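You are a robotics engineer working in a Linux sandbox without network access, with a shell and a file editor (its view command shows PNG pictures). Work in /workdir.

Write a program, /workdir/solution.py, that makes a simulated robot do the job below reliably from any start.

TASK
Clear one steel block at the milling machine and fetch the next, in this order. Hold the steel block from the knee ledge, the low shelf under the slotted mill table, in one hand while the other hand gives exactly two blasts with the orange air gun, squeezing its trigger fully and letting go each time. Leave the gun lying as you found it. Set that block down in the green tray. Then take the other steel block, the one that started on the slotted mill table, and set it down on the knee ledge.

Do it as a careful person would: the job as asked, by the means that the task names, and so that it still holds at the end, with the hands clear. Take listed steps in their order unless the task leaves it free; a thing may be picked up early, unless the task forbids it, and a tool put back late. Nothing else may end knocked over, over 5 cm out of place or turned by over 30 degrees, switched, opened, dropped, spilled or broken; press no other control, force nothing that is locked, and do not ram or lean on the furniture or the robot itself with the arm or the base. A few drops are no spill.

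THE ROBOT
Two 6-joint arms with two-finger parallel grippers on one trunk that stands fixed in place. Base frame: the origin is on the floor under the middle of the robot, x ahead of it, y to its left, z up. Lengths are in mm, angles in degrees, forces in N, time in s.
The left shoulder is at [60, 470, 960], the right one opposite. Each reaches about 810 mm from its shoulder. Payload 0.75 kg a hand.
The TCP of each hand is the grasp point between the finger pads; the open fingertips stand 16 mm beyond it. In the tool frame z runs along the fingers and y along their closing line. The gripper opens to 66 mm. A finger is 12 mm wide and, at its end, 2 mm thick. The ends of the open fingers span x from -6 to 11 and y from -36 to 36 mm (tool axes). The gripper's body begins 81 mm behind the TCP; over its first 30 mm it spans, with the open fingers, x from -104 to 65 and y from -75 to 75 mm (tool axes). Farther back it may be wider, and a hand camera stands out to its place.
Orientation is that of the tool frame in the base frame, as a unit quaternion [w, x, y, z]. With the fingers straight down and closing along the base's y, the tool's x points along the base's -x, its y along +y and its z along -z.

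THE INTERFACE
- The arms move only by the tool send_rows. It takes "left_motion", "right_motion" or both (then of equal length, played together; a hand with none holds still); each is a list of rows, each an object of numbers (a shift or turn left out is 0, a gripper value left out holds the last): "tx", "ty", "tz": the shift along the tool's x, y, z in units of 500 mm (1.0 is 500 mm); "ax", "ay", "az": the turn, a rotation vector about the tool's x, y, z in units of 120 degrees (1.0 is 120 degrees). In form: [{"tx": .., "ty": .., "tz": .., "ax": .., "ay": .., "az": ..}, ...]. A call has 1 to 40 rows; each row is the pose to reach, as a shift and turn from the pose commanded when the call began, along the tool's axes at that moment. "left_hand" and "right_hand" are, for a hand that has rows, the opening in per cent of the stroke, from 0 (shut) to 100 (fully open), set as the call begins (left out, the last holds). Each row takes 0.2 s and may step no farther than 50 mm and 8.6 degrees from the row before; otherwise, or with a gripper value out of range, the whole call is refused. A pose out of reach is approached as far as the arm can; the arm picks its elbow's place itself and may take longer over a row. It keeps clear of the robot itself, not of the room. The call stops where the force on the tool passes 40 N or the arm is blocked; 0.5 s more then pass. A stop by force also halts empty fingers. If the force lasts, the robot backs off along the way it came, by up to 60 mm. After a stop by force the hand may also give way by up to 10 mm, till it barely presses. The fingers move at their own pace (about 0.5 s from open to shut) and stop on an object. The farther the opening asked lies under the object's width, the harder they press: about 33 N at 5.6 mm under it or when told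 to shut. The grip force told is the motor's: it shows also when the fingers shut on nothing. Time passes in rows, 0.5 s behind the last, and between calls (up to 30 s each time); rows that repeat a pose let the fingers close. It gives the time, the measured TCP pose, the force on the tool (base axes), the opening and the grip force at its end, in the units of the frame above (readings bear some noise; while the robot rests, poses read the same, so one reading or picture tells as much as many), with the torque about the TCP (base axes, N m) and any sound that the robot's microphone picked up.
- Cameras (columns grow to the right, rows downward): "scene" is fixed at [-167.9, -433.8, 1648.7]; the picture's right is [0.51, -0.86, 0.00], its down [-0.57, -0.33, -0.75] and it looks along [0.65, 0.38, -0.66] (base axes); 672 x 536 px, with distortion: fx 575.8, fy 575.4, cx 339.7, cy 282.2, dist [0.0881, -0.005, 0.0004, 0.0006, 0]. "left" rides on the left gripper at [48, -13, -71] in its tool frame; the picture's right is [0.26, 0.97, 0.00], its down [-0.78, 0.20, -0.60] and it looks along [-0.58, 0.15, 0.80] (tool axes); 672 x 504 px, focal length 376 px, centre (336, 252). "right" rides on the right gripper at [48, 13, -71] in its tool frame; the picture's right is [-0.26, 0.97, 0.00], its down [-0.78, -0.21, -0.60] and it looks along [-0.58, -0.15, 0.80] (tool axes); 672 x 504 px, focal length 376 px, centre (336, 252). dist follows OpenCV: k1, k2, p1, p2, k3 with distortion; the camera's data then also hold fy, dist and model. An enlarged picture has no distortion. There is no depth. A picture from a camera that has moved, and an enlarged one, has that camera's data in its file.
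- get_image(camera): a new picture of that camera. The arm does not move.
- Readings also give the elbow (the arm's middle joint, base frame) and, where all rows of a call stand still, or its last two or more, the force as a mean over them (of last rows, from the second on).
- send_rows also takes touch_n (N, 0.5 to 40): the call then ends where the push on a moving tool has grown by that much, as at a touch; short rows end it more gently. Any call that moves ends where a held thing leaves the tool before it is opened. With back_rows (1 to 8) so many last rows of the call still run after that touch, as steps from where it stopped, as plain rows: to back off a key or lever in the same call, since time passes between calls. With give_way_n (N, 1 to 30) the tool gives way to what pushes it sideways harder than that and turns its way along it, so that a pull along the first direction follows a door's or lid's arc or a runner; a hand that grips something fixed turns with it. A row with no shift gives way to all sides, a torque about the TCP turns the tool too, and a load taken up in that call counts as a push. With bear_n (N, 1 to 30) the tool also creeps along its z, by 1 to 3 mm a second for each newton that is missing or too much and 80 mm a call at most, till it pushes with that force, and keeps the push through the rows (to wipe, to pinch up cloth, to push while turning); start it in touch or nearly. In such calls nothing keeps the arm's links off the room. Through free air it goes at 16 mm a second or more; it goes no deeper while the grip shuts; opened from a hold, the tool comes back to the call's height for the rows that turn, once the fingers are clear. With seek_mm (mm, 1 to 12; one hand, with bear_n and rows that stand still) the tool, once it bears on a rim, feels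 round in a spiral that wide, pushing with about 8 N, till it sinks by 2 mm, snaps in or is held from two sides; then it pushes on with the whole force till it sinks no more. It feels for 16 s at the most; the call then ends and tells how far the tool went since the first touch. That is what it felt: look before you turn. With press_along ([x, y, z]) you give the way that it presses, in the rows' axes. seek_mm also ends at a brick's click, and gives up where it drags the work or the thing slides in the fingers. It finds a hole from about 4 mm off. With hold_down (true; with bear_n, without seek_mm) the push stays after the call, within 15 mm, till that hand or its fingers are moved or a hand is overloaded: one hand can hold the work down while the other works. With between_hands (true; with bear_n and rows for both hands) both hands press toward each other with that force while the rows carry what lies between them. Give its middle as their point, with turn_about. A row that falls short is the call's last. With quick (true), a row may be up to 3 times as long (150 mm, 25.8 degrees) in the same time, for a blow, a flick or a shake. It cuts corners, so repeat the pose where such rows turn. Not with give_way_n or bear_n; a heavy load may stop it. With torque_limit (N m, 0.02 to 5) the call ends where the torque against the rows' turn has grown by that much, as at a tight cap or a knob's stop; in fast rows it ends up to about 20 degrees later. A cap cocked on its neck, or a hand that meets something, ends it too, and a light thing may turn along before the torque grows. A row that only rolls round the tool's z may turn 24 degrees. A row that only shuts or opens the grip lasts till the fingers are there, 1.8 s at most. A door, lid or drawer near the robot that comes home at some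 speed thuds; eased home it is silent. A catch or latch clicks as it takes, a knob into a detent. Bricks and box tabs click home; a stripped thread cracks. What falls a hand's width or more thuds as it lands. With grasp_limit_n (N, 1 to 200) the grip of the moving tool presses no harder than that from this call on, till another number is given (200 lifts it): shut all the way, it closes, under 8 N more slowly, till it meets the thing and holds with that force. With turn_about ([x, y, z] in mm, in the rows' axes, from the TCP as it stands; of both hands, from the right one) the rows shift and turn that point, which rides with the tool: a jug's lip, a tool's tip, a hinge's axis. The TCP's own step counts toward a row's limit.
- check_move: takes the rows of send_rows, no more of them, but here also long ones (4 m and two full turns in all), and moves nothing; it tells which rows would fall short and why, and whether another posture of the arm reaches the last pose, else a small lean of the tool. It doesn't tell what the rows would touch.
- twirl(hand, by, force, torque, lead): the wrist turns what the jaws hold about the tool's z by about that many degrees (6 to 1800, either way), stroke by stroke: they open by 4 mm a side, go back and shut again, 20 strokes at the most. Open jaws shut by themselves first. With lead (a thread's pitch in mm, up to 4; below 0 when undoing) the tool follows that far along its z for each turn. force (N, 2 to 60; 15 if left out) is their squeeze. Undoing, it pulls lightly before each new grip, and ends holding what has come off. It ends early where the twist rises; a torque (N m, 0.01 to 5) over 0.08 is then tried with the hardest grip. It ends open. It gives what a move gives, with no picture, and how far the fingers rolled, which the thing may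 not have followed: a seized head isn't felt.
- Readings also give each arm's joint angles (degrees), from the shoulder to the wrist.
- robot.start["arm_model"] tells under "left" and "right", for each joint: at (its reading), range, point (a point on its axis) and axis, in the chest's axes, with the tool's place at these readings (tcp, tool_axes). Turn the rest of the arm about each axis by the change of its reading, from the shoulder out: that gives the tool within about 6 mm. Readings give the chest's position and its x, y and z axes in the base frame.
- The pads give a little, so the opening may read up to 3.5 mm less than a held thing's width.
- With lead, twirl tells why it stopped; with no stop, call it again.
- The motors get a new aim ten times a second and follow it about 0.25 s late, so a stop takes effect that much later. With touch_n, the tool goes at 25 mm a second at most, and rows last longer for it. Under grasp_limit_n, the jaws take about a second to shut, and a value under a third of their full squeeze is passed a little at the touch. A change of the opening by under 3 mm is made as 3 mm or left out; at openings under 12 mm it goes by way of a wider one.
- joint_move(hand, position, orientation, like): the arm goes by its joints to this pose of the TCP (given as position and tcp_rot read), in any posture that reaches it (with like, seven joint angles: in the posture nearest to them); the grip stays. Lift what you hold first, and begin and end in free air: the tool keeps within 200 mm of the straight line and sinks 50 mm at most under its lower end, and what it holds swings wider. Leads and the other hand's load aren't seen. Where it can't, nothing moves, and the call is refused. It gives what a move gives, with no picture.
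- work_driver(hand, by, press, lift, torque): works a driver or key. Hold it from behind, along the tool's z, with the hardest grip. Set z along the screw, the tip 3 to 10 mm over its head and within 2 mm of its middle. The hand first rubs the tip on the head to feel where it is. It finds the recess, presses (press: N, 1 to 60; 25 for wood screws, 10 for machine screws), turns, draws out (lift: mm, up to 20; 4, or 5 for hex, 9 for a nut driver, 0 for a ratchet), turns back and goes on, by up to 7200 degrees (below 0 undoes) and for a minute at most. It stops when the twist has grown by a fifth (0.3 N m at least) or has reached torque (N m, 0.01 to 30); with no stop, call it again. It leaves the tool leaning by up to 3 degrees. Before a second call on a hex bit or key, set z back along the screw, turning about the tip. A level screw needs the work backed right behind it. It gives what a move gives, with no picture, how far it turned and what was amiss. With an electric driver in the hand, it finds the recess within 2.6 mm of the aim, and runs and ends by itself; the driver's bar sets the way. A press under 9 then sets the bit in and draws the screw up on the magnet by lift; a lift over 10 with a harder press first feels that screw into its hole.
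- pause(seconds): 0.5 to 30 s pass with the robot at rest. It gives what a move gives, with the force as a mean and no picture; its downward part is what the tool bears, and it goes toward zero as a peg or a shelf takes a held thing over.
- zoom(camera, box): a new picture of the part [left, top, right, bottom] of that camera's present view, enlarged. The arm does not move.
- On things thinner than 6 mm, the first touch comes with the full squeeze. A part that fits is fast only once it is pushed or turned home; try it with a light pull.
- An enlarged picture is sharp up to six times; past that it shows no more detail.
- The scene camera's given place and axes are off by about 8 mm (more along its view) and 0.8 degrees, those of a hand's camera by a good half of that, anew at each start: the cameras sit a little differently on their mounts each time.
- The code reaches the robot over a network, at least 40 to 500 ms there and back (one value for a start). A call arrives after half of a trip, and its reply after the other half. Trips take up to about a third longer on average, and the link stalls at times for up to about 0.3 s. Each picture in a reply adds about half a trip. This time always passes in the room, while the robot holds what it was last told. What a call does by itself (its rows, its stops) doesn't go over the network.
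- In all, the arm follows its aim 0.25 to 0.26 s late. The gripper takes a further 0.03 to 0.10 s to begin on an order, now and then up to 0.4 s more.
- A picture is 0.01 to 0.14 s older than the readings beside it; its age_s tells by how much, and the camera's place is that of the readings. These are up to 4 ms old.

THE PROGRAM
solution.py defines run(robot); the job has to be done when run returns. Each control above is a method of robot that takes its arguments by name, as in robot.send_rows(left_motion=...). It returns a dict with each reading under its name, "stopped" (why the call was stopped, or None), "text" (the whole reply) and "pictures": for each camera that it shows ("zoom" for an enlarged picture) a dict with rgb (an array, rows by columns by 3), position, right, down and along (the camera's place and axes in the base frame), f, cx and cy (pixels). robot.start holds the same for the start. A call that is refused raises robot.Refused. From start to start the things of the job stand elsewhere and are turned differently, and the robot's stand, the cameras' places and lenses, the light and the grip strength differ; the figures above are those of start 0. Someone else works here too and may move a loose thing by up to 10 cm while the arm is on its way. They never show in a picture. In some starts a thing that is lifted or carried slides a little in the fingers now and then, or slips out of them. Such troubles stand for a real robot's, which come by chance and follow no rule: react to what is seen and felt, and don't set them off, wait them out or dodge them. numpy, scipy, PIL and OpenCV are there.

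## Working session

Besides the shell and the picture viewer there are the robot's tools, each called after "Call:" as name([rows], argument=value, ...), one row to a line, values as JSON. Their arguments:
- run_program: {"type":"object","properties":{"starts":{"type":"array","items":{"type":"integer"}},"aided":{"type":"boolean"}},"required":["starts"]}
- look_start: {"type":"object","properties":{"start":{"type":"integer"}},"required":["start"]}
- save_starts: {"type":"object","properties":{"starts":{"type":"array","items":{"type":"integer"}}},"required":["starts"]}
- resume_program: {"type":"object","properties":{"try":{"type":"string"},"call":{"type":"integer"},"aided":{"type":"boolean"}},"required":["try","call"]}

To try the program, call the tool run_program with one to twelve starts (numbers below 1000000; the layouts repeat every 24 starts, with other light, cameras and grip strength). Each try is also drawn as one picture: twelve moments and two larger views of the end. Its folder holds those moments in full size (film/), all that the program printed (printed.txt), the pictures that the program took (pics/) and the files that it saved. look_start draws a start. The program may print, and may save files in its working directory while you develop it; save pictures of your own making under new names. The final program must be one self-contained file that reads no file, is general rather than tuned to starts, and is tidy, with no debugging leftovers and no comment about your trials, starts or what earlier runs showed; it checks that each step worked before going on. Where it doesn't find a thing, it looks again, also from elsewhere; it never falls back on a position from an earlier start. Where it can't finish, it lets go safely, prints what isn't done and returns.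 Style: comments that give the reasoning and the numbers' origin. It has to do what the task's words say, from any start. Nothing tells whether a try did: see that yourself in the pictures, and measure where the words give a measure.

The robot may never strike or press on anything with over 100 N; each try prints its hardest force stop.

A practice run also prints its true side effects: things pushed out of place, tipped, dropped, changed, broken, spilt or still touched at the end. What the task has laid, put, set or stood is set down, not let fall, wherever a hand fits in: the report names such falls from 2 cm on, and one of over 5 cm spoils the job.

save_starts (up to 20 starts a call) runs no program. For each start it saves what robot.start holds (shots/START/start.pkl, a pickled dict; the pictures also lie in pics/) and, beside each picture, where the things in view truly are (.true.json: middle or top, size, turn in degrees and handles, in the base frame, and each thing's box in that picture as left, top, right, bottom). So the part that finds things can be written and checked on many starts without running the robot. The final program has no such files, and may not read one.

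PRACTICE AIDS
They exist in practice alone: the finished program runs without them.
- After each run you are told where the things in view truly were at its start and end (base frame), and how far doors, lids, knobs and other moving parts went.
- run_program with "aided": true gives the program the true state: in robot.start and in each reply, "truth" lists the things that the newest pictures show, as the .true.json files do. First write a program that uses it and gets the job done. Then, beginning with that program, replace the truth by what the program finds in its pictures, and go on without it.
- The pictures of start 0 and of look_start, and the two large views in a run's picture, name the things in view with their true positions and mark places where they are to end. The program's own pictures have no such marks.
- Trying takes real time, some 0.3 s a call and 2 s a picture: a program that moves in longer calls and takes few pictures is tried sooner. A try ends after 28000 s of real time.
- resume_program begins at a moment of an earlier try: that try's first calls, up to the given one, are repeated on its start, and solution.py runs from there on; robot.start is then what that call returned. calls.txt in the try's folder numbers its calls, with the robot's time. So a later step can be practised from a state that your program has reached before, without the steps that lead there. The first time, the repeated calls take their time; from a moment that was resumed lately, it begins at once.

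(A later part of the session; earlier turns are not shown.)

Call:
run_program(starts=[300,301,302,303,304,305,306,307,308,309,310,311])

```text
start 300: the program ran to its end; ended at 354 s after 121 calls; force stops 0; side effects: none; picture: runs/020_start300/film.png
truly, at the start (base frame, mm): half-chamfered steel block middle [386.0, 72.0, 746.0], turned 179.0 degrees; orange air gun trigger middle [417.0, -134.0, 738.0], turned to -0.0 degrees (shut 0.0, open 14.0); green tray top [560.0, 205.0, 942.0], turned -91.0 degrees; raw steel block middle [505.0, -307.0, 958.0], turned -38.0 degrees; mill knee ledge top [400.0, -75.0, 728.0], turned -90.0 degrees; mains switch middle [458.0, -125.0, 1422.0], turned to 90.0 degrees (shut 0.0, open 90.0); spindle middle [625.0, -70.0, 1168.0], turned to 0.0 degrees (shut 0.0, open 360.0); green tray middle [560.0, 205.0, 954.0], turned -90.0 degrees; table lock lever middle [470.0, 65.0, 815.0], turned to 0.0 degrees (shut 0.0, open 70.0); saddle lock lever middle [463.0, -272.0, 805.0], turned to 0.0 degrees (shut 0.0, open 70.0); quill middle [625.0, -70.0, 1292.0], slid to -0.0 (shut 0.0, open 60.0); speed dial middle [458.0, -125.0, 1475.0], turned to 0.0 degrees (shut -50.0, open 50.0); mill table middle [599.0, -46.0, 911.0], slid to 0.0 (shut -60.0, open 60.0); air blow gun middle [402.0, -101.0, 739.0], turned -94.0 degrees; flat file middle [631.0, -476.0, 947.0], turned -94.0 degrees; stop button middle [461.0, -155.0, 1540.0], slid to -0.0 (shut 0.0, open 5.0)
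truly, at the end (base frame, mm): half-chamfered steel block middle [565.0, 207.0, 962.0], turned 179.0 degrees; orange air gun trigger middle [415.0, -137.0, 738.0], turned to -0.0 degrees (shut 0.0, open 14.0); green tray top [560.0, 205.0, 942.0], turned -91.0 degrees; raw steel block middle [397.0, 65.0, 746.0], turned 30.0 degrees; mill knee ledge top [400.0, -75.0, 728.0], turned -90.0 degrees; flat file middle [631.0, -476.0, 947.0], turned -94.0 degrees; left table handwheel middle [558.0, 485.0, 873.0], turned to 0.0 degrees (shut 0.0, open 360.0); green tray middle [560.0, 205.0, 954.0], turned -90.0 degrees; saddle lock lever middle [463.0, -272.0, 805.0], turned to 0.0 degrees (shut 0.0, open 70.0); right table handwheel middle [578.0, -586.0, 858.0], turned to 0.0 degrees (shut 0.0, open 360.0)
truly, parts that move: orange air gun trigger turns from 0 (shut) to 14 (open) degrees: -0 at the start, -0 to 14 on the way, -0 at the end; mains switch turns from 0 (shut) to 90 (open) degrees: 90 at the start, 90 to 90 on the way, 90 at the end; spindle turns from 0 (shut) to 360 (open) degrees: 0 at the start, 0 to 0 on the way, 0 at the end; table lock lever turns from 0 (shut) to 70 (open) degrees: 0 at the start, 0 to 0 on the way, 0 at the end; saddle lock lever turns from 0 (shut) to 70 (open) degrees: 0 at the start, 0 to 0 on the way, 0 at the end; quill slides from 0 (shut) to 60 (open) mm: -0 at the start, -0 to -0 on the way, -0 at the end; speed dial turns from -50 (shut) to 50 (open) degrees: 0 at the start, 0 to 0 on the way, 0 at the end; mill table slides from -60 (shut) to 60 (open) mm: 0 at the start, 0 to 0 on the way, 0 at the end
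Done.

start 301: the program ran to its end; ended at 357 s after 126 calls; force stops 0; side effects: none; picture: runs/020_start301/film.png
truly, at the start (base frame, mm): half-chamfered steel block middle [411.0, 64.0, 746.0], turned -175.0 degrees; orange air gun trigger middle [417.0, -134.0, 738.0], turned to -0.0 degrees (shut 0.0, open 14.0); green tray top [560.0, 205.0, 942.0], turned -91.0 degrees; raw steel block middle [506.0, -275.0, 958.0], turned -46.0 degrees; mill knee ledge top [400.0, -75.0, 728.0], turned -90.0 degrees; green tray middle [560.0, 205.0, 954.0], turned -90.0 degrees; table lock lever middle [470.0, 65.0, 815.0], turned to 0.0 degrees (shut 0.0, open 70.0); spindle middle [625.0, -70.0, 1168.0], turned to 0.0 degrees (shut 0.0, open 360.0); quill middle [625.0, -70.0, 1292.0], slid to -0.0 (shut 0.0, open 60.0); mill table middle [599.0, -46.0, 911.0], slid to 0.0 (shut -60.0, open 60.0); saddle lock lever middle [463.0, -272.0, 805.0], turned to 0.0 degrees (shut 0.0, open 70.0); flat file middle [631.0, -476.0, 947.0], turned -94.0 degrees; air blow gun middle [402.0, -101.0, 739.0], turned -94.0 degrees
truly, at the end (base frame, mm): half-chamfered steel block middle [570.0, 209.0, 962.0], turned 179.0 degrees; orange air gun trigger middle [418.0, -137.0, 738.0], turned to -0.0 degrees (shut 0.0, open 14.0); green tray top [560.0, 205.0, 942.0], turned -91.0 degrees; raw steel block middle [395.0, 65.0, 746.0], turned 30.0 degrees; mill knee ledge top [400.0, -75.0, 728.0], turned -90.0 degrees; flat file middle [631.0, -476.0, 947.0], turned -94.0 degrees; green tray middle [560.0, 205.0, 954.0], turned -90.0 degrees; saddle lock lever middle [463.0, -272.0, 805.0], turned to 0.0 degrees (shut 0.0, open 70.0); right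 table handwheel middle [578.0, -586.0, 858.0], turned to 0.0 degrees (shut 0.0, open 360.0)
truly, parts that move: orange air gun trigger turns from 0 (shut) to 14 (open) degrees: -0 at the start, -0 to 14 on the way, -0 at the end; table lock lever turns from 0 (shut) to 70 (open) degrees: 0 at the start, 0 to 0 on the way, 0 at the end; spindle turns from 0 (shut) to 360 (open) degrees: 0 at the start, 0 to 0 on the way, 0 at the end; quill slides from 0 (shut) to 60 (open) mm: -0 at the start, -0 to -0 on the way, -0 at the end; mill table slides from -60 (shut) to 60 (open) mm: 0 at the start, 0 to 0 on the way, 0 at the end; saddle lock lever turns from 0 (shut) to 70 (open) degrees: 0 at the start, 0 to 0 on the way, 0 at the end; left table handwheel turns from 0 (shut) to 360 (open) degrees: 0 at the start, 0 to 0 on the way, 0 at the end; right table handwheel turns from 0 (shut) to 360 (open) degrees: 0 at the start, 0 to 0 on the way, 0 at the end
Done.

start 302: the program ran to its end; ended at 332 s after 125 calls; force stops 0; side effects: none; picture: runs/020_start302/film.png
truly, at the start (base frame, mm): half-chamfered steel block middle [425.0, 25.0, 746.0], turned -176.0 degrees; orange air gun trigger middle [467.0, -184.0, 738.0], turned to -0.0 degrees (shut 0.0, open 14.0); green tray top [610.0, 156.0, 942.0], turned -91.0 degrees; raw steel block middle [550.0, -406.0, 958.0], turned 104.0 degrees; mill knee ledge top [450.0, -125.0, 728.0], turned -90.0 degrees; mains switch middle [508.0, -175.0, 1422.0], turned to 90.0 degrees (shut 0.0, open 90.0); speed dial middle [508.0, -175.0, 1475.0], turned to 0.0 degrees (shut -50.0, open 50.0); spindle middle [675.0, -120.0, 1168.0], turned to 0.0 degrees (shut 0.0, open 360.0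); saddle lock lever middle [513.0, -322.0, 805.0], turned to 0.0 degrees (shut 0.0, open 70.0); left table handwheel middle [608.0, 436.0, 873.0], turned to 0.0 degrees (shut 0.0, open 360.0); quill middle [675.0, -120.0, 1292.0], slid to -0.0 (shut 0.0, open 60.0); flat file middle [681.0, -526.0, 947.0], turned -94.0 degrees
truly, at the end (base frame, mm): half-chamfered steel block middle [616.0, 152.0, 962.0], turned 169.0 degrees; orange air gun trigger middle [468.0, -188.0, 738.0], turned to -0.0 degrees (shut 0.0, open 14.0); green tray top [610.0, 156.0, 942.0], turned -91.0 degrees; raw steel block middle [445.0, 15.0, 746.0], turned -149.0 degrees; mill knee ledge top [450.0, -125.0, 728.0], turned -90.0 degrees; flat file middle [681.0, -526.0, 947.0], turned -94.0 degrees; saddle lock lever middle [513.0, -322.0, 805.0], turned to 0.0 degrees (shut 0.0, open 70.0); green tray middle [610.0, 156.0, 954.0], turned -90.0 degrees; mains switch middle [508.0, -175.0, 1422.0], turned to 90.0 degrees (shut 0.0, open 90.0)
truly, parts that move: orange air gun trigger turns from 0 (shut) to 14 (open) degrees: -0 at the start, -0 to 14 on the way, -0 at the end; mains switch turns from 0 (shut) to 90 (open) degrees: 90 at the start, 90 to 90 on the way, 90 at the end; speed dial turns from -50 (shut) to 50 (open) degrees: 0 at the start, 0 to 0 on the way, 0 at the end; spindle turns from 0 (shut) to 360 (open) degrees: 0 at the start, 0 to 0 on the way, 0 at the end; saddle lock lever turns from 0 (shut) to 70 (open) degrees: 0 at the start, 0 to 0 on the way, 0 at the end; left table handwheel turns from 0 (shut) to 360 (open) degrees: 0 at the start, 0 to 0 on the way, 0 at the end; quill slides from 0 (shut) to 60 (open) mm: -0 at the start, -0 to -0 on the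 way, -0 at the end; mill table slides from -60 (shut) to 60 (open) mm: 0 at the start, 0 to 0 on the way, 0 at the end
Done.

start 303: the program ran to its end; ended at 357 s after 122 calls; force stops 0; side effects: none; picture: runs/020_start303/film.png
truly, at the start (base frame, mm): half-chamfered steel block middle [388.0, 72.0, 746.0], turned -154.0 degrees; orange air gun trigger middle [417.0, -134.0, 738.0], turned to -0.0 degrees (shut 0.0, open 14.0); green tray top [560.0, 205.0, 942.0], turned -91.0 degrees; raw steel block middle [560.0, -299.0, 958.0], turned -127.0 degrees; mill knee ledge top [400.0, -75.0, 728.0], turned -90.0 degrees; mains switch middle [458.0, -125.0, 1422.0], turned to 90.0 degrees (shut 0.0, open 90.0); spindle middle [625.0, -70.0, 1168.0], turned to 0.0 degrees (shut 0.0, open 360.0); quill lock lever middle [593.0, -198.0, 1332.0], turned to 0.0 degrees (shut 0.0, open 80.0); green tray middle [560.0, 205.0, 954.0], turned -90.0 degrees; table lock lever middle [470.0, 65.0, 815.0], turned to 0.0 degrees (shut 0.0, open 70.0); saddle lock lever middle [463.0, -272.0, 805.0], turned to 0.0 degrees (shut 0.0, open 70.0); quill middle [625.0, -70.0, 1292.0], slid to -0.0 (shut 0.0, open 60.0); speed dial middle [458.0, -125.0, 1475.0], turned to 0.0 degrees (shut -50.0, open 50.0); mill table middle [599.0, -46.0, 911.0], slid to 0.0 (shut -60.0, open 60.0); air blow gun middle [402.0, -101.0, 739.0], turned -94.0 degrees; flat file middle [631.0, -476.0, 947.0], turned -94.0 degrees
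truly, at the end (base frame, mm): half-chamfered steel block middle [563.0, 205.0, 962.0], turned 180.0 degrees; orange air gun trigger middle [416.0, -137.0, 738.0], turned to -0.0 degrees (shut 0.0, open 14.0); green tray top [560.0, 205.0, 942.0], turned -91.0 degrees; raw steel block middle [398.0, 64.0, 746.0], turned -60.0 degrees; mill knee ledge top [400.0, -75.0, 728.0], turned -90.0 degrees; flat file middle [631.0, -476.0, 947.0], turned -94.0 degrees; left table handwheel middle [558.0, 485.0, 873.0], turned to 0.0 degrees (shut 0.0, open 360.0); green tray middle [560.0, 205.0, 954.0], turned -90.0 degrees; saddle lock lever middle [463.0, -272.0, 805.0], turned to 0.0 degrees (shut 0.0, open 70.0); right table handwheel middle [578.0, -586.0, 858.0], turned to 0.0 degrees (shut 0.0, open 360.0); quill lock lever middle [593.0, -198.0, 1332.0], turned to 0.0 degrees (shut 0.0, open 80.0)
truly, parts that move: orange air gun trigger turns from 0 (shut) to 14 (open) degrees: -0 at the start, -0 to 14 on the way, -0 at the end; mains switch turns from 0 (shut) to 90 (open) degrees: 90 at the start, 90 to 90 on the way, 90 at the end; spindle turns from 0 (shut) to 360 (open) degrees: 0 at the start, 0 to 0 on the way, 0 at the end; quill lock lever turns from 0 (shut) to 80 (open) degrees: 0 at the start, 0 to 0 on the way, 0 at the end; table lock lever turns from 0 (shut) to 70 (open) degrees: 0 at the start, 0 to 0 on the way, 0 at the end; saddle lock lever turns from 0 (shut) to 70 (open) degrees: 0 at the start, 0 to 0 on the way, 0 at the end; quill slides from 0 (shut) to 60 (open) mm: -0 at the start, -0 to -0 on the way, -0 at the end; speed dial turns from -50 (shut) to 50 (open) degrees: 0 at the start, 0 to 0 on the way, 0 at the end
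Done.

start 304: the program ran to its end; ended at 336 s after 126 calls; force stops 0; side effects: none; picture: runs/020_start304/film.png
truly, at the start (base frame, mm): half-chamfered steel block middle [422.0, 76.0, 746.0], turned 10.0 degrees; orange air gun trigger middle [417.0, -134.0, 738.0], turned to -0.0 degrees (shut 0.0, open 14.0); green tray top [560.0, 205.0, 942.0], turned -91.0 degrees; raw steel block middle [661.0, -284.0, 958.0], turned 75.0 degrees; mill knee ledge top [400.0, -75.0, 728.0], turned -90.0 degrees; table lock lever middle [470.0, 65.0, 815.0], turned to 0.0 degrees (shut 0.0, open 70.0); green tray middle [560.0, 205.0, 954.0], turned -90.0 degrees; mill table middle [599.0, -46.0, 911.0], slid to 0.0 (shut -60.0, open 60.0); spindle middle [625.0, -70.0, 1168.0], turned to 0.0 degrees (shut 0.0, open 360.0); saddle lock lever middle [463.0, -272.0, 805.0], turned to 0.0 degrees (shut 0.0, open 70.0); air blow gun middle [402.0, -101.0, 739.0], turned -94.0 degrees; quill middle [625.0, -70.0, 1292.0], slid to -0.0 (shut 0.0, open 60.0); flat file middle [631.0, -476.0, 947.0], turned -94.0 degrees; saddle middle [615.0, -75.0, 806.0], slid to 0.0 (shut -20.0, open 40.0); cross feed handwheel middle [306.0, -73.0, 645.0], turned to 0.0 degrees (shut 0.0, open 360.0)
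truly, at the end (base frame, mm): half-chamfered steel block middle [566.0, 204.0, 962.0], turned 0.0 degrees; orange air gun trigger middle [414.0, -139.0, 738.0], turned to -0.0 degrees (shut 0.0, open 14.0); green tray top [560.0, 205.0, 942.0], turned -91.0 degrees; flat file middle [631.0, -476.0, 947.0], turned -94.0 degrees; green tray middle [560.0, 205.0, 954.0], turned -90.0 degrees; saddle lock lever middle [463.0, -272.0, 805.0], turned to 0.0 degrees (shut 0.0, open 70.0); right table handwheel middle [578.0, -586.0, 858.0], turned to 0.0 degrees (shut 0.0, open 360.0)
truly, parts that move: orange air gun trigger turns from 0 (shut) to 14 (open) degrees: -0 at the start, -0 to 14 on the way, -0 at the end; table lock lever turns from 0 (shut) to 70 (open) degrees: 0 at the start, 0 to 0 on the way, 0 at the end; mill table slides from -60 (shut) to 60 (open) mm: 0 at the start, 0 to 0 on the way, 0 at the end; spindle turns from 0 (shut) to 360 (open) degrees: 0 at the start, 0 to 0 on the way, 0 at the end; saddle lock lever turns from 0 (shut) to 70 (open) degrees: 0 at the start, 0 to 0 on the way, 0 at the end; quill slides from 0 (shut) to 60 (open) mm: -0 at the start, -0 to -0 on the way, -0 at the end; saddle slides from -20 (shut) to 40 (open) mm: 0 at the start, 0 to 0 on the way, 0 at the end; cross feed handwheel turns from 0 (shut) to 360 (open) degrees: 0 at the start, 0 to 0 on the way, 0 at the end
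Done.

start 305: the program ran to its end; ended at 341 s after 124 calls; force stops 0; side effects: none; picture: runs/020_start305/film.png
truly, at the start (base frame, mm): half-chamfered steel block middle [406.0, 69.0, 746.0], turned -23.0 degrees; orange air gun trigger middle [417.0, -134.0, 738.0], turned to -0.0 degrees (shut 0.0, open 14.0); green tray top [560.0, 206.0, 942.0], turned -91.0 degrees; raw steel block middle [561.0, -256.0, 958.0], turned -161.0 degrees; mill knee ledge top [400.0, -75.0, 728.0], turned -90.0 degrees; mains switch middle [458.0, -125.0, 1422.0], turned to 90.0 degrees (shut 0.0, open 90.0); green tray middle [560.0, 206.0, 954.0], turned -90.0 degrees; table lock lever middle [470.0, 65.0, 815.0], turned to 0.0 degrees (shut 0.0, open 70.0); spindle middle [625.0, -70.0, 1168.0], turned to 0.0 degrees (shut 0.0, open 360.0); saddle lock lever middle [463.0, -272.0, 805.0], turned to 0.0 degrees (shut 0.0, open 70.0); quill middle [625.0, -70.0, 1292.0], slid to -0.0 (shut 0.0, open 60.0); mill table middle [599.0, -46.0, 911.0], slid to 0.0 (shut -60.0, open 60.0); air blow gun middle [402.0, -101.0, 739.0], turned -94.0 degrees; flat file middle [631.0, -476.0, 947.0], turned -94.0 degrees
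truly, at the end (base frame, mm): half-chamfered steel block middle [563.0, 202.0, 962.0], turned -2.0 degrees; orange air gun trigger middle [413.0, -138.0, 738.0], turned to -0.0 degrees (shut 0.0, open 14.0); green tray top [560.0, 206.0, 942.0], turned -91.0 degrees; raw steel block middle [393.0, 62.0, 746.0], turned -150.0 degrees; flat file middle [631.0, -476.0, 947.0], turned -94.0 degrees; green tray middle [560.0, 206.0, 954.0], turned -90.0 degrees; saddle lock lever middle [463.0, -272.0, 805.0], turned to 0.0 degrees (shut 0.0, open 70.0); right table handwheel middle [578.0, -586.0, 858.0], turned to 0.0 degrees (shut 0.0, open 360.0)
truly, parts that move: orange air gun trigger turns from 0 (shut) to 14 (open) degrees: -0 at the start, -0 to 14 on the way, -0 at the end; mains switch turns from 0 (shut) to 90 (open) degrees: 90 at the start, 90 to 90 on the way, 90 at the end; table lock lever turns from 0 (shut) to 70 (open) degrees: 0 at the start, 0 to 0 on the way, 0 at the end; spindle turns from 0 (shut) to 360 (open) degrees: 0 at the start, 0 to 0 on the way, 0 at the end; saddle lock lever turns from 0 (shut) to 70 (open) degrees: 0 at the start, 0 to 0 on the way, 0 at the end; quill slides from 0 (shut) to 60 (open) mm: -0 at the start, -0 to -0 on the way, -0 at the end; mill table slides from -60 (shut) to 60 (open) mm: 0 at the start, 0 to 0 on the way, 0 at the end; left table handwheel turns from 0 (shut) to 360 (open) degrees: 0 at the start, 0 to 0 on the way, 0 at the end
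Done.

start 306: the program ran to its end; ended at 445 s after 142 calls; force stops 0; side effects: none; picture: runs/020_start306/film.png
truly, at the start (base frame, mm): half-chamfered steel block middle [400.0, 71.0, 746.0], turned -73.0 degrees; orange air gun trigger middle [417.0, -134.0, 738.0], turned to -0.0 degrees (shut 0.0, open 14.0); green tray top [560.0, 205.0, 942.0], turned -91.0 degrees; raw steel block middle [693.0, -324.0, 958.0], turned -19.0 degrees; mill knee ledge top [400.0, -75.0, 728.0], turned -90.0 degrees; green tray middle [560.0, 205.0, 954.0], turned -90.0 degrees; table lock lever middle [470.0, 65.0, 815.0], turned to 0.0 degrees (shut 0.0, open 70.0); spindle middle [625.0, -70.0, 1168.0], turned to 0.0 degrees (shut 0.0, open 360.0); quill lock lever middle [593.0, -198.0, 1332.0], turned to 0.0 degrees (shut 0.0, open 80.0); saddle lock lever middle [463.0, -272.0, 805.0], turned to 0.0 degrees (shut 0.0, open 70.0); mill table middle [599.0, -46.0, 911.0], slid to 0.0 (shut -60.0, open 60.0); quill middle [625.0, -70.0, 1292.0], slid to -0.0 (shut 0.0, open 60.0); air blow gun middle [402.0, -101.0, 739.0], turned -94.0 degrees
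truly, at the end (base frame, mm): half-chamfered steel block middle [567.0, 204.0, 962.0], turned -90.0 degrees; orange air gun trigger middle [415.0, -137.0, 738.0], turned to -0.0 degrees (shut 0.0, open 14.0); green tray top [560.0, 205.0, 942.0], turned -91.0 degrees; raw steel block middle [394.0, 64.0, 746.0], turned 18.0 degrees; mill knee ledge top [400.0, -75.0, 728.0], turned -90.0 degrees; flat file middle [631.0, -476.0, 947.0], turned -94.0 degrees; left table handwheel middle [558.0, 485.0, 873.0], turned to 0.0 degrees (shut 0.0, open 360.0); green tray middle [560.0, 205.0, 954.0], turned -90.0 degrees; saddle lock lever middle [463.0, -272.0, 805.0], turned to 0.0 degrees (shut 0.0, open 70.0); right table handwheel middle [578.0, -586.0, 858.0], turned to 0.0 degrees (shut 0.0, open 360.0); quill lock lever middle [593.0, -198.0, 1332.0], turned to 0.0 degrees (shut 0.0, open 80.0)
truly, parts that move: orange air gun trigger turns from 0 (shut) to 14 (open) degrees: -0 at the start, -0 to 14 on the way, -0 at the end; table lock lever turns from 0 (shut) to 70 (open) degrees: 0 at the start, 0 to 0 on the way, 0 at the end; spindle turns from 0 (shut) to 360 (open) degrees: 0 at the start, 0 to 0 on the way, 0 at the end; quill lock lever turns from 0 (shut) to 80 (open) degrees: 0 at the start, 0 to 0 on the way, 0 at the end; saddle lock lever turns from 0 (shut) to 70 (open) degrees: 0 at the start, 0 to 0 on the way, 0 at the end; mill table slides from -60 (shut) to 60 (open) mm: 0 at the start, 0 to 0 on the way, 0 at the end; quill slides from 0 (shut) to 60 (open) mm: -0 at the start, -0 to -0 on the way, -0 at the end; left table handwheel turns from 0 (shut) to 360 (open) degrees: 0 at the start, 0 to 0 on the way, 0 at the end
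the left arm stopped in row 5 (left hand): the held thing left the tool; the commanded pose is now the measured one
the block from the ledge is not in the left hand
Done.

start 307: the program ran to its end; ended at 344 s after 127 calls; force stops 0; side effects: none; picture: runs/020_start307/film.png
truly, at the start (base frame, mm): half-chamfered steel block middle [419.0, 64.0, 747.0], turned 6.0 degrees; orange air gun trigger middle [417.0, -134.0, 738.0], turned to -0.0 degrees (shut 0.0, open 14.0); green tray top [560.0, 205.0, 942.0], turned -91.0 degrees; raw steel block middle [633.0, -377.0, 958.0], turned -99.0 degrees; mill knee ledge top [400.0, -75.0, 728.0], turned -90.0 degrees; mains switch middle [458.0, -125.0, 1422.0], turned to 90.0 degrees (shut 0.0, open 90.0); green tray middle [560.0, 205.0, 954.0], turned -90.0 degrees; table lock lever middle [470.0, 65.0, 815.0], turned to 0.0 degrees (shut 0.0, open 70.0); spindle middle [625.0, -70.0, 1168.0], turned to 0.0 degrees (shut 0.0, open 360.0); quill lock lever middle [593.0, -198.0, 1332.0], turned to 0.0 degrees (shut 0.0, open 80.0); saddle lock lever middle [463.0, -272.0, 805.0], turned to 0.0 degrees (shut 0.0, open 70.0); quill middle [625.0, -70.0, 1292.0], slid to -0.0 (shut 0.0, open 60.0); mill table middle [599.0, -46.0, 911.0], slid to 0.0 (shut -60.0, open 60.0); air blow gun middle [402.0, -101.0, 739.0], turned -94.0 degrees; flat file middle [631.0, -476.0, 947.0], turned -94.0 degrees
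truly, at the end (base frame, mm): half-chamfered steel block middle [556.0, 205.0, 962.0], turned 0.0 degrees; orange air gun trigger middle [413.0, -138.0, 738.0], turned to -0.0 degrees (shut 0.0, open 14.0); green tray top [560.0, 205.0, 942.0], turned -91.0 degrees; raw steel block middle [403.0, 65.0, 746.0], turned -59.0 degrees; mill knee ledge top [400.0, -75.0, 728.0], turned -90.0 degrees; flat file middle [631.0, -476.0, 947.0], turned -94.0 degrees; left table handwheel middle [558.0, 485.0, 873.0], turned to 0.0 degrees (shut 0.0, open 360.0); green tray middle [560.0, 205.0, 954.0], turned -90.0 degrees; saddle lock lever middle [463.0, -272.0, 805.0], turned to 0.0 degrees (shut 0.0, open 70.0); right table handwheel middle [578.0, -586.0, 858.0], turned to 0.0 degrees (shut 0.0, open 360.0); quill lock lever middle [593.0, -198.0, 1332.0], turned to 0.0 degrees (shut 0.0, open 80.0)
truly, parts that move: orange air gun trigger turns from 0 (shut) to 14 (open) degrees: -0 at the start, -0 to 14 on the way, -0 at the end; mains switch turns from 0 (shut) to 90 (open) degrees: 90 at the start, 90 to 90 on the way, 90 at the end; table lock lever turns from 0 (shut) to 70 (open) degrees: 0 at the start, 0 to 0 on the way, 0 at the end; spindle turns from 0 (shut) to 360 (open) degrees: 0 at the start, 0 to 0 on the way, 0 at the end; quill lock lever turns from 0 (shut) to 80 (open) degrees: 0 at the start, 0 to 0 on the way, 0 at the end; saddle lock lever turns from 0 (shut) to 70 (open) degrees: 0 at the start, 0 to 0 on the way, 0 at the end; quill slides from 0 (shut) to 60 (open) mm: -0 at the start, -0 to -0 on the way, -0 at the end; mill table slides from -60 (shut) to 60 (open) mm: 0 at the start, 0 to 0 on the way, 0 at the end
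Done.

start 308: the program ran to its end; ended at 362 s after 124 calls; force stops 0; side effects: none; picture: runs/020_start308/film.png
truly, at the start (base frame, mm): half-chamfered steel block middle [418.0, 73.0, 746.0], turned 15.0 degrees; orange air gun trigger middle [417.0, -134.0, 738.0], turned to -0.0 degrees (shut 0.0, open 14.0); green tray top [560.0, 206.0, 942.0], turned -91.0 degrees; raw steel block middle [634.0, -339.0, 958.0], turned -170.0 degrees; mill knee ledge top [400.0, -75.0, 728.0], turned -90.0 degrees; mains switch middle [458.0, -125.0, 1422.0], turned to 90.0 degrees (shut 0.0, open 90.0); spindle middle [625.0, -70.0, 1168.0], turned to 0.0 degrees (shut 0.0, open 360.0); quill lock lever middle [593.0, -198.0, 1332.0], turned to 0.0 degrees (shut 0.0, open 80.0); table lock lever middle [470.0, 65.0, 815.0], turned to 0.0 degrees (shut 0.0, open 70.0); green tray middle [560.0, 206.0, 954.0], turned -90.0 degrees; saddle lock lever middle [463.0, -272.0, 805.0], turned to 0.0 degrees (shut 0.0, open 70.0); quill middle [625.0, -70.0, 1292.0], slid to -0.0 (shut 0.0, open 60.0); mill table middle [599.0, -46.0, 911.0], slid to 0.0 (shut -60.0, open 60.0); air blow gun middle [402.0, -101.0, 739.0], turned -94.0 degrees; flat file middle [631.0, -476.0, 947.0], turned -94.0 degrees
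truly, at the end (base frame, mm): half-chamfered steel block middle [555.0, 206.0, 962.0], turned -1.0 degrees; orange air gun trigger middle [414.0, -137.0, 738.0], turned to -0.0 degrees (shut 0.0, open 14.0); green tray top [560.0, 206.0, 942.0], turned -91.0 degrees; raw steel block middle [402.0, 63.0, 746.0], turned -150.0 degrees; mill knee ledge top [400.0, -75.0, 728.0], turned -90.0 degrees; flat file middle [631.0, -476.0, 947.0], turned -94.0 degrees; left table handwheel middle [558.0, 486.0, 873.0], turned to 0.0 degrees (shut 0.0, open 360.0); green tray middle [560.0, 206.0, 954.0], turned -90.0 degrees; saddle lock lever middle [463.0, -272.0, 805.0], turned to 0.0 degrees (shut 0.0, open 70.0); right table handwheel middle [578.0, -586.0, 858.0], turned to 0.0 degrees (shut 0.0, open 360.0); quill lock lever middle [593.0, -198.0, 1332.0], turned to 0.0 degrees (shut 0.0, open 80.0)
truly, parts that move: orange air gun trigger turns from 0 (shut) to 14 (open) degrees: -0 at the start, -0 to 14 on the way, -0 at the end; mains switch turns from 0 (shut) to 90 (open) degrees: 90 at the start, 90 to 90 on the way, 90 at the end; spindle turns from 0 (shut) to 360 (open) degrees: 0 at the start, 0 to 0 on the way, 0 at the end; quill lock lever turns from 0 (shut) to 80 (open) degrees: 0 at the start, 0 to 0 on the way, 0 at the end; table lock lever turns from 0 (shut) to 70 (open) degrees: 0 at the start, 0 to 0 on the way, 0 at the end; saddle lock lever turns from 0 (shut) to 70 (open) degrees: 0 at the start, 0 to 0 on the way, 0 at the end; quill slides from 0 (shut) to 60 (open) mm: -0 at the start, -0 to -0 on the way, -0 at the end; mill table slides from -60 (shut) to 60 (open) mm: 0 at the start, 0 to 0 on the way, 0 at the end
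Done.

start 309: the program ran to its end; ended at 363 s after 123 calls; force stops 0; side effects: none; picture: runs/020_start309/film.png
truly, at the start (base frame, mm): half-chamfered steel block middle [392.0, 65.0, 746.0], turned -76.0 degrees; orange air gun trigger middle [417.0, -134.0, 738.0], turned to -0.0 degrees (shut 0.0, open 14.0); green tray top [560.0, 205.0, 942.0], turned -91.0 degrees; raw steel block middle [567.0, -236.0, 958.0], turned -18.0 degrees; mill knee ledge top [400.0, -75.0, 728.0], turned -90.0 degrees; green tray middle [560.0, 205.0, 954.0], turned -90.0 degrees; table lock lever middle [470.0, 65.0, 815.0], turned to 0.0 degrees (shut 0.0, open 70.0); spindle middle [625.0, -70.0, 1168.0], turned to 0.0 degrees (shut 0.0, open 360.0); saddle lock lever middle [463.0, -272.0, 805.0], turned to 0.0 degrees (shut 0.0, open 70.0); quill middle [625.0, -70.0, 1292.0], slid to -0.0 (shut 0.0, open 60.0); mill table middle [599.0, -46.0, 911.0], slid to 0.0 (shut -60.0, open 60.0); air blow gun middle [402.0, -101.0, 739.0], turned -94.0 degrees; flat file middle [631.0, -476.0, 947.0], turned -94.0 degrees
truly, at the end (base frame, mm): half-chamfered steel block middle [561.0, 204.0, 962.0], turned -100.0 degrees; orange air gun trigger middle [414.0, -139.0, 738.0], turned to -0.0 degrees (shut 0.0, open 14.0); green tray top [560.0, 205.0, 942.0], turned -91.0 degrees; raw steel block middle [402.0, 66.0, 746.0], turned 30.0 degrees; mill knee ledge top [400.0, -75.0, 728.0], turned -90.0 degrees; flat file middle [631.0, -476.0, 947.0], turned -94.0 degrees; green tray middle [560.0, 205.0, 954.0], turned -90.0 degrees; saddle lock lever middle [463.0, -272.0, 805.0], turned to 0.0 degrees (shut 0.0, open 70.0); right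 table handwheel middle [578.0, -586.0, 858.0], turned to 0.0 degrees (shut 0.0, open 360.0)
truly, parts that move: orange air gun trigger turns from 0 (shut) to 14 (open) degrees: -0 at the start, -0 to 14 on the way, -0 at the end; table lock lever turns from 0 (shut) to 70 (open) degrees: 0 at the start, 0 to 0 on the way, 0 at the end; spindle turns from 0 (shut) to 360 (open) degrees: 0 at the start, 0 to 0 on the way, 0 at the end; saddle lock lever turns from 0 (shut) to 70 (open) degrees: 0 at the start, 0 to 0 on the way, 0 at the end; quill slides from 0 (shut) to 60 (open) mm: -0 at the start, -0 to -0 on the way, -0 at the end; mill table slides from -60 (shut) to 60 (open) mm: 0 at the start, 0 to 0 on the way, 0 at the end; left table handwheel turns from 0 (shut) to 360 (open) degrees: 0 at the start, 0 to 0 on the way, 0 at the end; right table handwheel turns from 0 (shut) to 360 (open) degrees: 0 at the start, 0 to 0 on the way, 0 at the end
Done.

start 310: the program ran to its end; ended at 357 s after 126 calls; force stops 0; side effects: none; picture: runs/020_start310/film.png
truly, at the start (base frame, mm): half-chamfered steel block middle [415.0, 73.0, 746.0], turned -79.0 degrees; orange air gun trigger middle [417.0, -134.0, 738.0], turned to -0.0 degrees (shut 0.0, open 14.0); green tray top [560.0, 206.0, 942.0], turned -91.0 degrees; raw steel block middle [568.0, -250.0, 958.0], turned -45.0 degrees; mill knee ledge top [400.0, -75.0, 728.0], turned -90.0 degrees; spindle middle [625.0, -70.0, 1168.0], turned to 0.0 degrees (shut 0.0, open 360.0); quill lock lever middle [593.0, -198.0, 1332.0], turned to 0.0 degrees (shut 0.0, open 80.0); table lock lever middle [470.0, 65.0, 815.0], turned to 0.0 degrees (shut 0.0, open 70.0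); green tray middle [560.0, 206.0, 954.0], turned -90.0 degrees; saddle lock lever middle [463.0, -272.0, 805.0], turned to 0.0 degrees (shut 0.0, open 70.0); quill middle [625.0, -70.0, 1292.0], slid to -0.0 (shut 0.0, open 60.0); mill table middle [599.0, -46.0, 911.0], slid to 0.0 (shut -60.0, open 60.0); air blow gun middle [402.0, -101.0, 739.0], turned -94.0 degrees; flat file middle [631.0, -476.0, 947.0], turned -94.0 degrees
truly, at the end (base frame, mm): half-chamfered steel block middle [561.0, 204.0, 962.0], turned -89.0 degrees; orange air gun trigger middle [415.0, -139.0, 738.0], turned to -0.0 degrees (shut 0.0, open 14.0); green tray top [560.0, 206.0, 942.0], turned -91.0 degrees; raw steel block middle [398.0, 65.0, 746.0], turned 20.0 degrees; mill knee ledge top [400.0, -75.0, 728.0], turned -90.0 degrees; flat file middle [631.0, -476.0, 947.0], turned -94.0 degrees; green tray middle [560.0, 206.0, 954.0], turned -90.0 degrees; saddle lock lever middle [463.0, -272.0, 805.0], turned to 0.0 degrees (shut 0.0, open 70.0); right table handwheel middle [578.0, -586.0, 858.0], turned to 0.0 degrees (shut 0.0, open 360.0); quill lock lever middle [593.0, -198.0, 1332.0], turned to 0.0 degrees (shut 0.0, open 80.0)
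truly, parts that move: orange air gun trigger turns from 0 (shut) to 14 (open) degrees: -0 at the start, -0 to 14 on the way, -0 at the end; spindle turns from 0 (shut) to 360 (open) degrees: 0 at the start, 0 to 0 on the way, 0 at the end; quill lock lever turns from 0 (shut) to 80 (open) degrees: 0 at the start, 0 to 0 on the way, 0 at the end; table lock lever turns from 0 (shut) to 70 (open) degrees: 0 at the start, 0 to 0 on the way, 0 at the end; saddle lock lever turns from 0 (shut) to 70 (open) degrees: 0 at the start, 0 to 0 on the way, 0 at the end; quill slides from 0 (shut) to 60 (open) mm: -0 at the start, -0 to -0 on the way, -0 at the end; mill table slides from -60 (shut) to 60 (open) mm: 0 at the start, 0 to 0 on the way, 0 at the end; left table handwheel turns from 0 (shut) to 360 (open) degrees: 0 at the start, 0 to 0 on the way, 0 at the end
Done.

start 311: the program ran to its end; ended at 350 s after 125 calls; force stops 0; side effects: none; picture: runs/020_start311/film.png
truly, at the start (base frame, mm): half-chamfered steel block middle [423.0, 73.0, 746.0], turned 37.0 degrees; orange air gun trigger middle [417.0, -134.0, 738.0], turned to -0.0 degrees (shut 0.0, open 14.0); raw steel block middle [558.0, -409.0, 958.0], turned -9.0 degrees; mill knee ledge top [400.0, -75.0, 728.0], turned -90.0 degrees; left table handwheel middle [558.0, 486.0, 873.0], turned to 0.0 degrees (shut 0.0, open 360.0); mains switch middle [458.0, -125.0, 1422.0], turned to 90.0 degrees (shut 0.0, open 90.0); spindle middle [625.0, -70.0, 1168.0], turned to 0.0 degrees (shut 0.0, open 360.0); quill lock lever middle [593.0, -198.0, 1332.0], turned to 0.0 degrees (shut 0.0, open 80.0); green tray middle [560.0, 206.0, 954.0], turned -90.0 degrees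; saddle lock lever middle [463.0, -272.0, 805.0], turned to 0.0 degrees (shut 0.0, open 70.0); quill middle [625.0, -70.0, 1292.0], slid to -0.0 (shut 0.0, open 60.0); mill table middle [599.0, -46.0, 911.0], slid to 0.0 (shut -60.0, open 60.0); air blow gun middle [402.0, -101.0, 739.0], turned -94.0 degrees; flat file middle [631.0, -476.0, 947.0], turned -94.0 degrees; table lock lever middle [470.0, 65.0, 815.0], turned to 0.0 degrees (shut 0.0, open 70.0)
truly, at the end (base frame, mm): half-chamfered steel block middle [565.0, 205.0, 962.0], turned 88.0 degrees; orange air gun trigger middle [415.0, -138.0, 738.0], turned to -0.0 degrees (shut 0.0, open 14.0); green tray top [560.0, 206.0, 942.0], turned -91.0 degrees; mill knee ledge top [400.0, -75.0, 728.0], turned -90.0 degrees; flat file middle [631.0, -476.0, 947.0], turned -94.0 degrees; left table handwheel middle [558.0, 486.0, 873.0], turned to 0.0 degrees (shut 0.0, open 360.0); green tray middle [560.0, 206.0, 954.0], turned -90.0 degrees; saddle lock lever middle [463.0, -272.0, 805.0], turned to 0.0 degrees (shut 0.0, open 70.0); right table handwheel middle [578.0, -586.0, 858.0], turned to 0.0 degrees (shut 0.0, open 360.0); quill lock lever middle [593.0, -198.0, 1332.0], turned to 0.0 degrees (shut 0.0, open 80.0)
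truly, parts that move: orange air gun trigger turns from 0 (shut) to 14 (open) degrees: -0 at the start, -0 to 14 on the way, -0 at the end; left table handwheel turns from 0 (shut) to 360 (open) degrees: 0 at the start, 0 to 0 on the way, 0 at the end; mains switch turns from 0 (shut) to 90 (open) degrees: 90 at the start, 90 to 90 on the way, 90 at the end; spindle turns from 0 (shut) to 360 (open) degrees: 0 at the start, 0 to 0 on the way, 0 at the end; quill lock lever turns from 0 (shut) to 80 (open) degrees: 0 at the start, 0 to 0 on the way, 0 at the end; saddle lock lever turns from 0 (shut) to 70 (open) degrees: 0 at the start, 0 to 0 on the way, 0 at the end; quill slides from 0 (shut) to 60 (open) mm: -0 at the start, -0 to -0 on the way, -0 at the end; mill table slides from -60 (shut) to 60 (open) mm: 0 at the start, 0 to 0 on the way, 0 at the end
Done.
```

```bash
cd /workdir && cat my/sim2_a.txt | cut -c1-200; head -c 1500 runs/020_start306/calls.txt; echo; grep -n -i "hand\|stop" runs/020_start306/calls.txt | cut -c1-160 | head -60; python - <<'E'
from PIL import Image
import glob
ims=[]
for s in (304,311):
    f=sorted(glob.glob(f'runs/020_start{s}/pics/*right.png'))[-1]; print(f); ims.append(Image.open(f))
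W=Image.new('RGB',(672*2,504))
for i,m in enumerate(ims): W.paste(m,(672*i,0))
W.save('my/last2.png')
E
```

```text
0 [(64, 133, 66), (316, -216, 49)] ok 419 10 cpu 79 q3 62 bad [2, 5] l-24/45F r34/39Fs set [0, 70] []
1 [(32, 144, 36), (257, -152, 56)] ok 403 10 cpu 115 q3 60 bad [3, 5] l-39/33Fs r56/39F set [-20, 70] []
2 [(79, 115, 9), (349, -200, 61)] FAIL 328 9 cpu 43 q3 69 bad [5, 0] l9/45F set [0] ['the right hand has no clear grasp for the blo', 'the left hand has no clear grasp for the bloc']
3 [(18, 153, 59), (279, -189, 57)] ok 408 10 cpu 74 q3 67 bad [2, 5] l-31/45F r57/39F set [0, 70] []
4 [(22, 130, 43), (211, -134, 69)] ok 494 10 cpu 87 q3 67 bad [2, 17] l-47/51F r-21/39F set [0, 20] []
5 [(33, 152, 4), (260, -269, 21)] ok 397 10 cpu 89 q3 65 bad [2, 6] l4/39F r21/39F set [0, 70] []
6 [(80, 128, 56), (229, -138, 45)] ok 404 10 cpu 88 q3 65 bad [5, 6] l-19/51Fs r45/39F set [0, 70] []
7 [(23, 128, 35), (253, -134, 73)] ok 403 10 cpu 529 q3 60 bad [3, 5] l-40/33Fs r73/39F set [-20, 70] []
8 [(29, 136, 23), (227, -170, 73)] ok 449 12 cpu 573 q3 51 bad [2, 5] l23/39F r-17/39F set [-20, 20] []
9 [(94, 145, 54), (327, -291, 82)] ok 488 10 cpu 370 q3 60 bad [5, 6] l-21/51Fs r-8/45F set [0, 20] []
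10 [(28, 132, 9), (176, -269, 4)] ok 472 10 cpu 548 q3 60 bad [2, 9] l-6/39Fs r4/45F set [0, 20] []
11 [(73, 145, 84), (302, -303, 85)] ok 481 10 cpu 220 q3 60 bad [5, 5] l-6/39F r-5/45F set [0, 20] []
1 0.9 s joint_move
2 2.1 s joint_move
3 3.1 s send_rows
4 12.0 s send_rows
5 13.5 s send_rows
6 14.6 s send_rows
7 21.1 s send_rows
8 22.5 s send_rows
9 22.9 s get_image
10 25.5 s send_rows
11 25.8 s get_image
12 28.6 s send_rows
13 29.0 s get_image
14 32.7 s send_rows
15 33.1 s get_image
16 39.3 s send_rows
17 39.7 s get_image
18 43.2 s send_rows
19 43.6 s get_image
20 49.1 s send_rows
21 51.0 s send_rows
22 51.4 s get_image
23 54.0 s send_rows
24 54.3 s get_image
25 56.7 s send_rows
26 57.0 s get_image
27 61.0 s send_rows
28 61.4 s get_image
29 67.6 s send_rows
30 68.0 s get_image
31 72.7 s send_rows
32 73.1 s get_image
33 78.4 s send_rows
34 92.8 s send_rows
35 101.5 s send_rows
36 101.9 s get_image
37 134.8 s send_rows
38 135.2 s get_image
39 137.0 s send_rows
40 138.9 s send_rows
41 140.2 s send_rows
42 141.6 s pause
43 143.2 s send_rows
44 144.5 s send_rows
45 145.8 s pause
46 154.6 s send_rows
47 155.7 s send_rows
48 156.8 s send_rows
49 157.9 s send_rows
50 166.8 s send_rows
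51 169.3 s send_rows
52 169.7 s get_image
53 171.7 s send_rows
54 174.0 s send_rows
55 174.4 s get_image
56 177.2 s send_rows
57 178.6 s pause
58 180.3 s send_rows
59 182.0 s send_rows
60 183.4 s pause
61 185.2 s send_rows
62 186.9 s send_rows
63 188.0 s send_rows
64 189.7 s send_rows
65 193.4 s send_rows
66 193.8 s get_image
67 197.9 s send_rows
68 204.2 s send_rows
69 205.5 s pause
70 213.8 s send_rows
71 216.3 s send_rows
72 217.7 s pause
73 219.1 s pause
74 220.5 s send_rows
75 222.9 s send_ro
runs/020_start304/pics/147_right.png
runs/020_start311/pics/147_right.png
```

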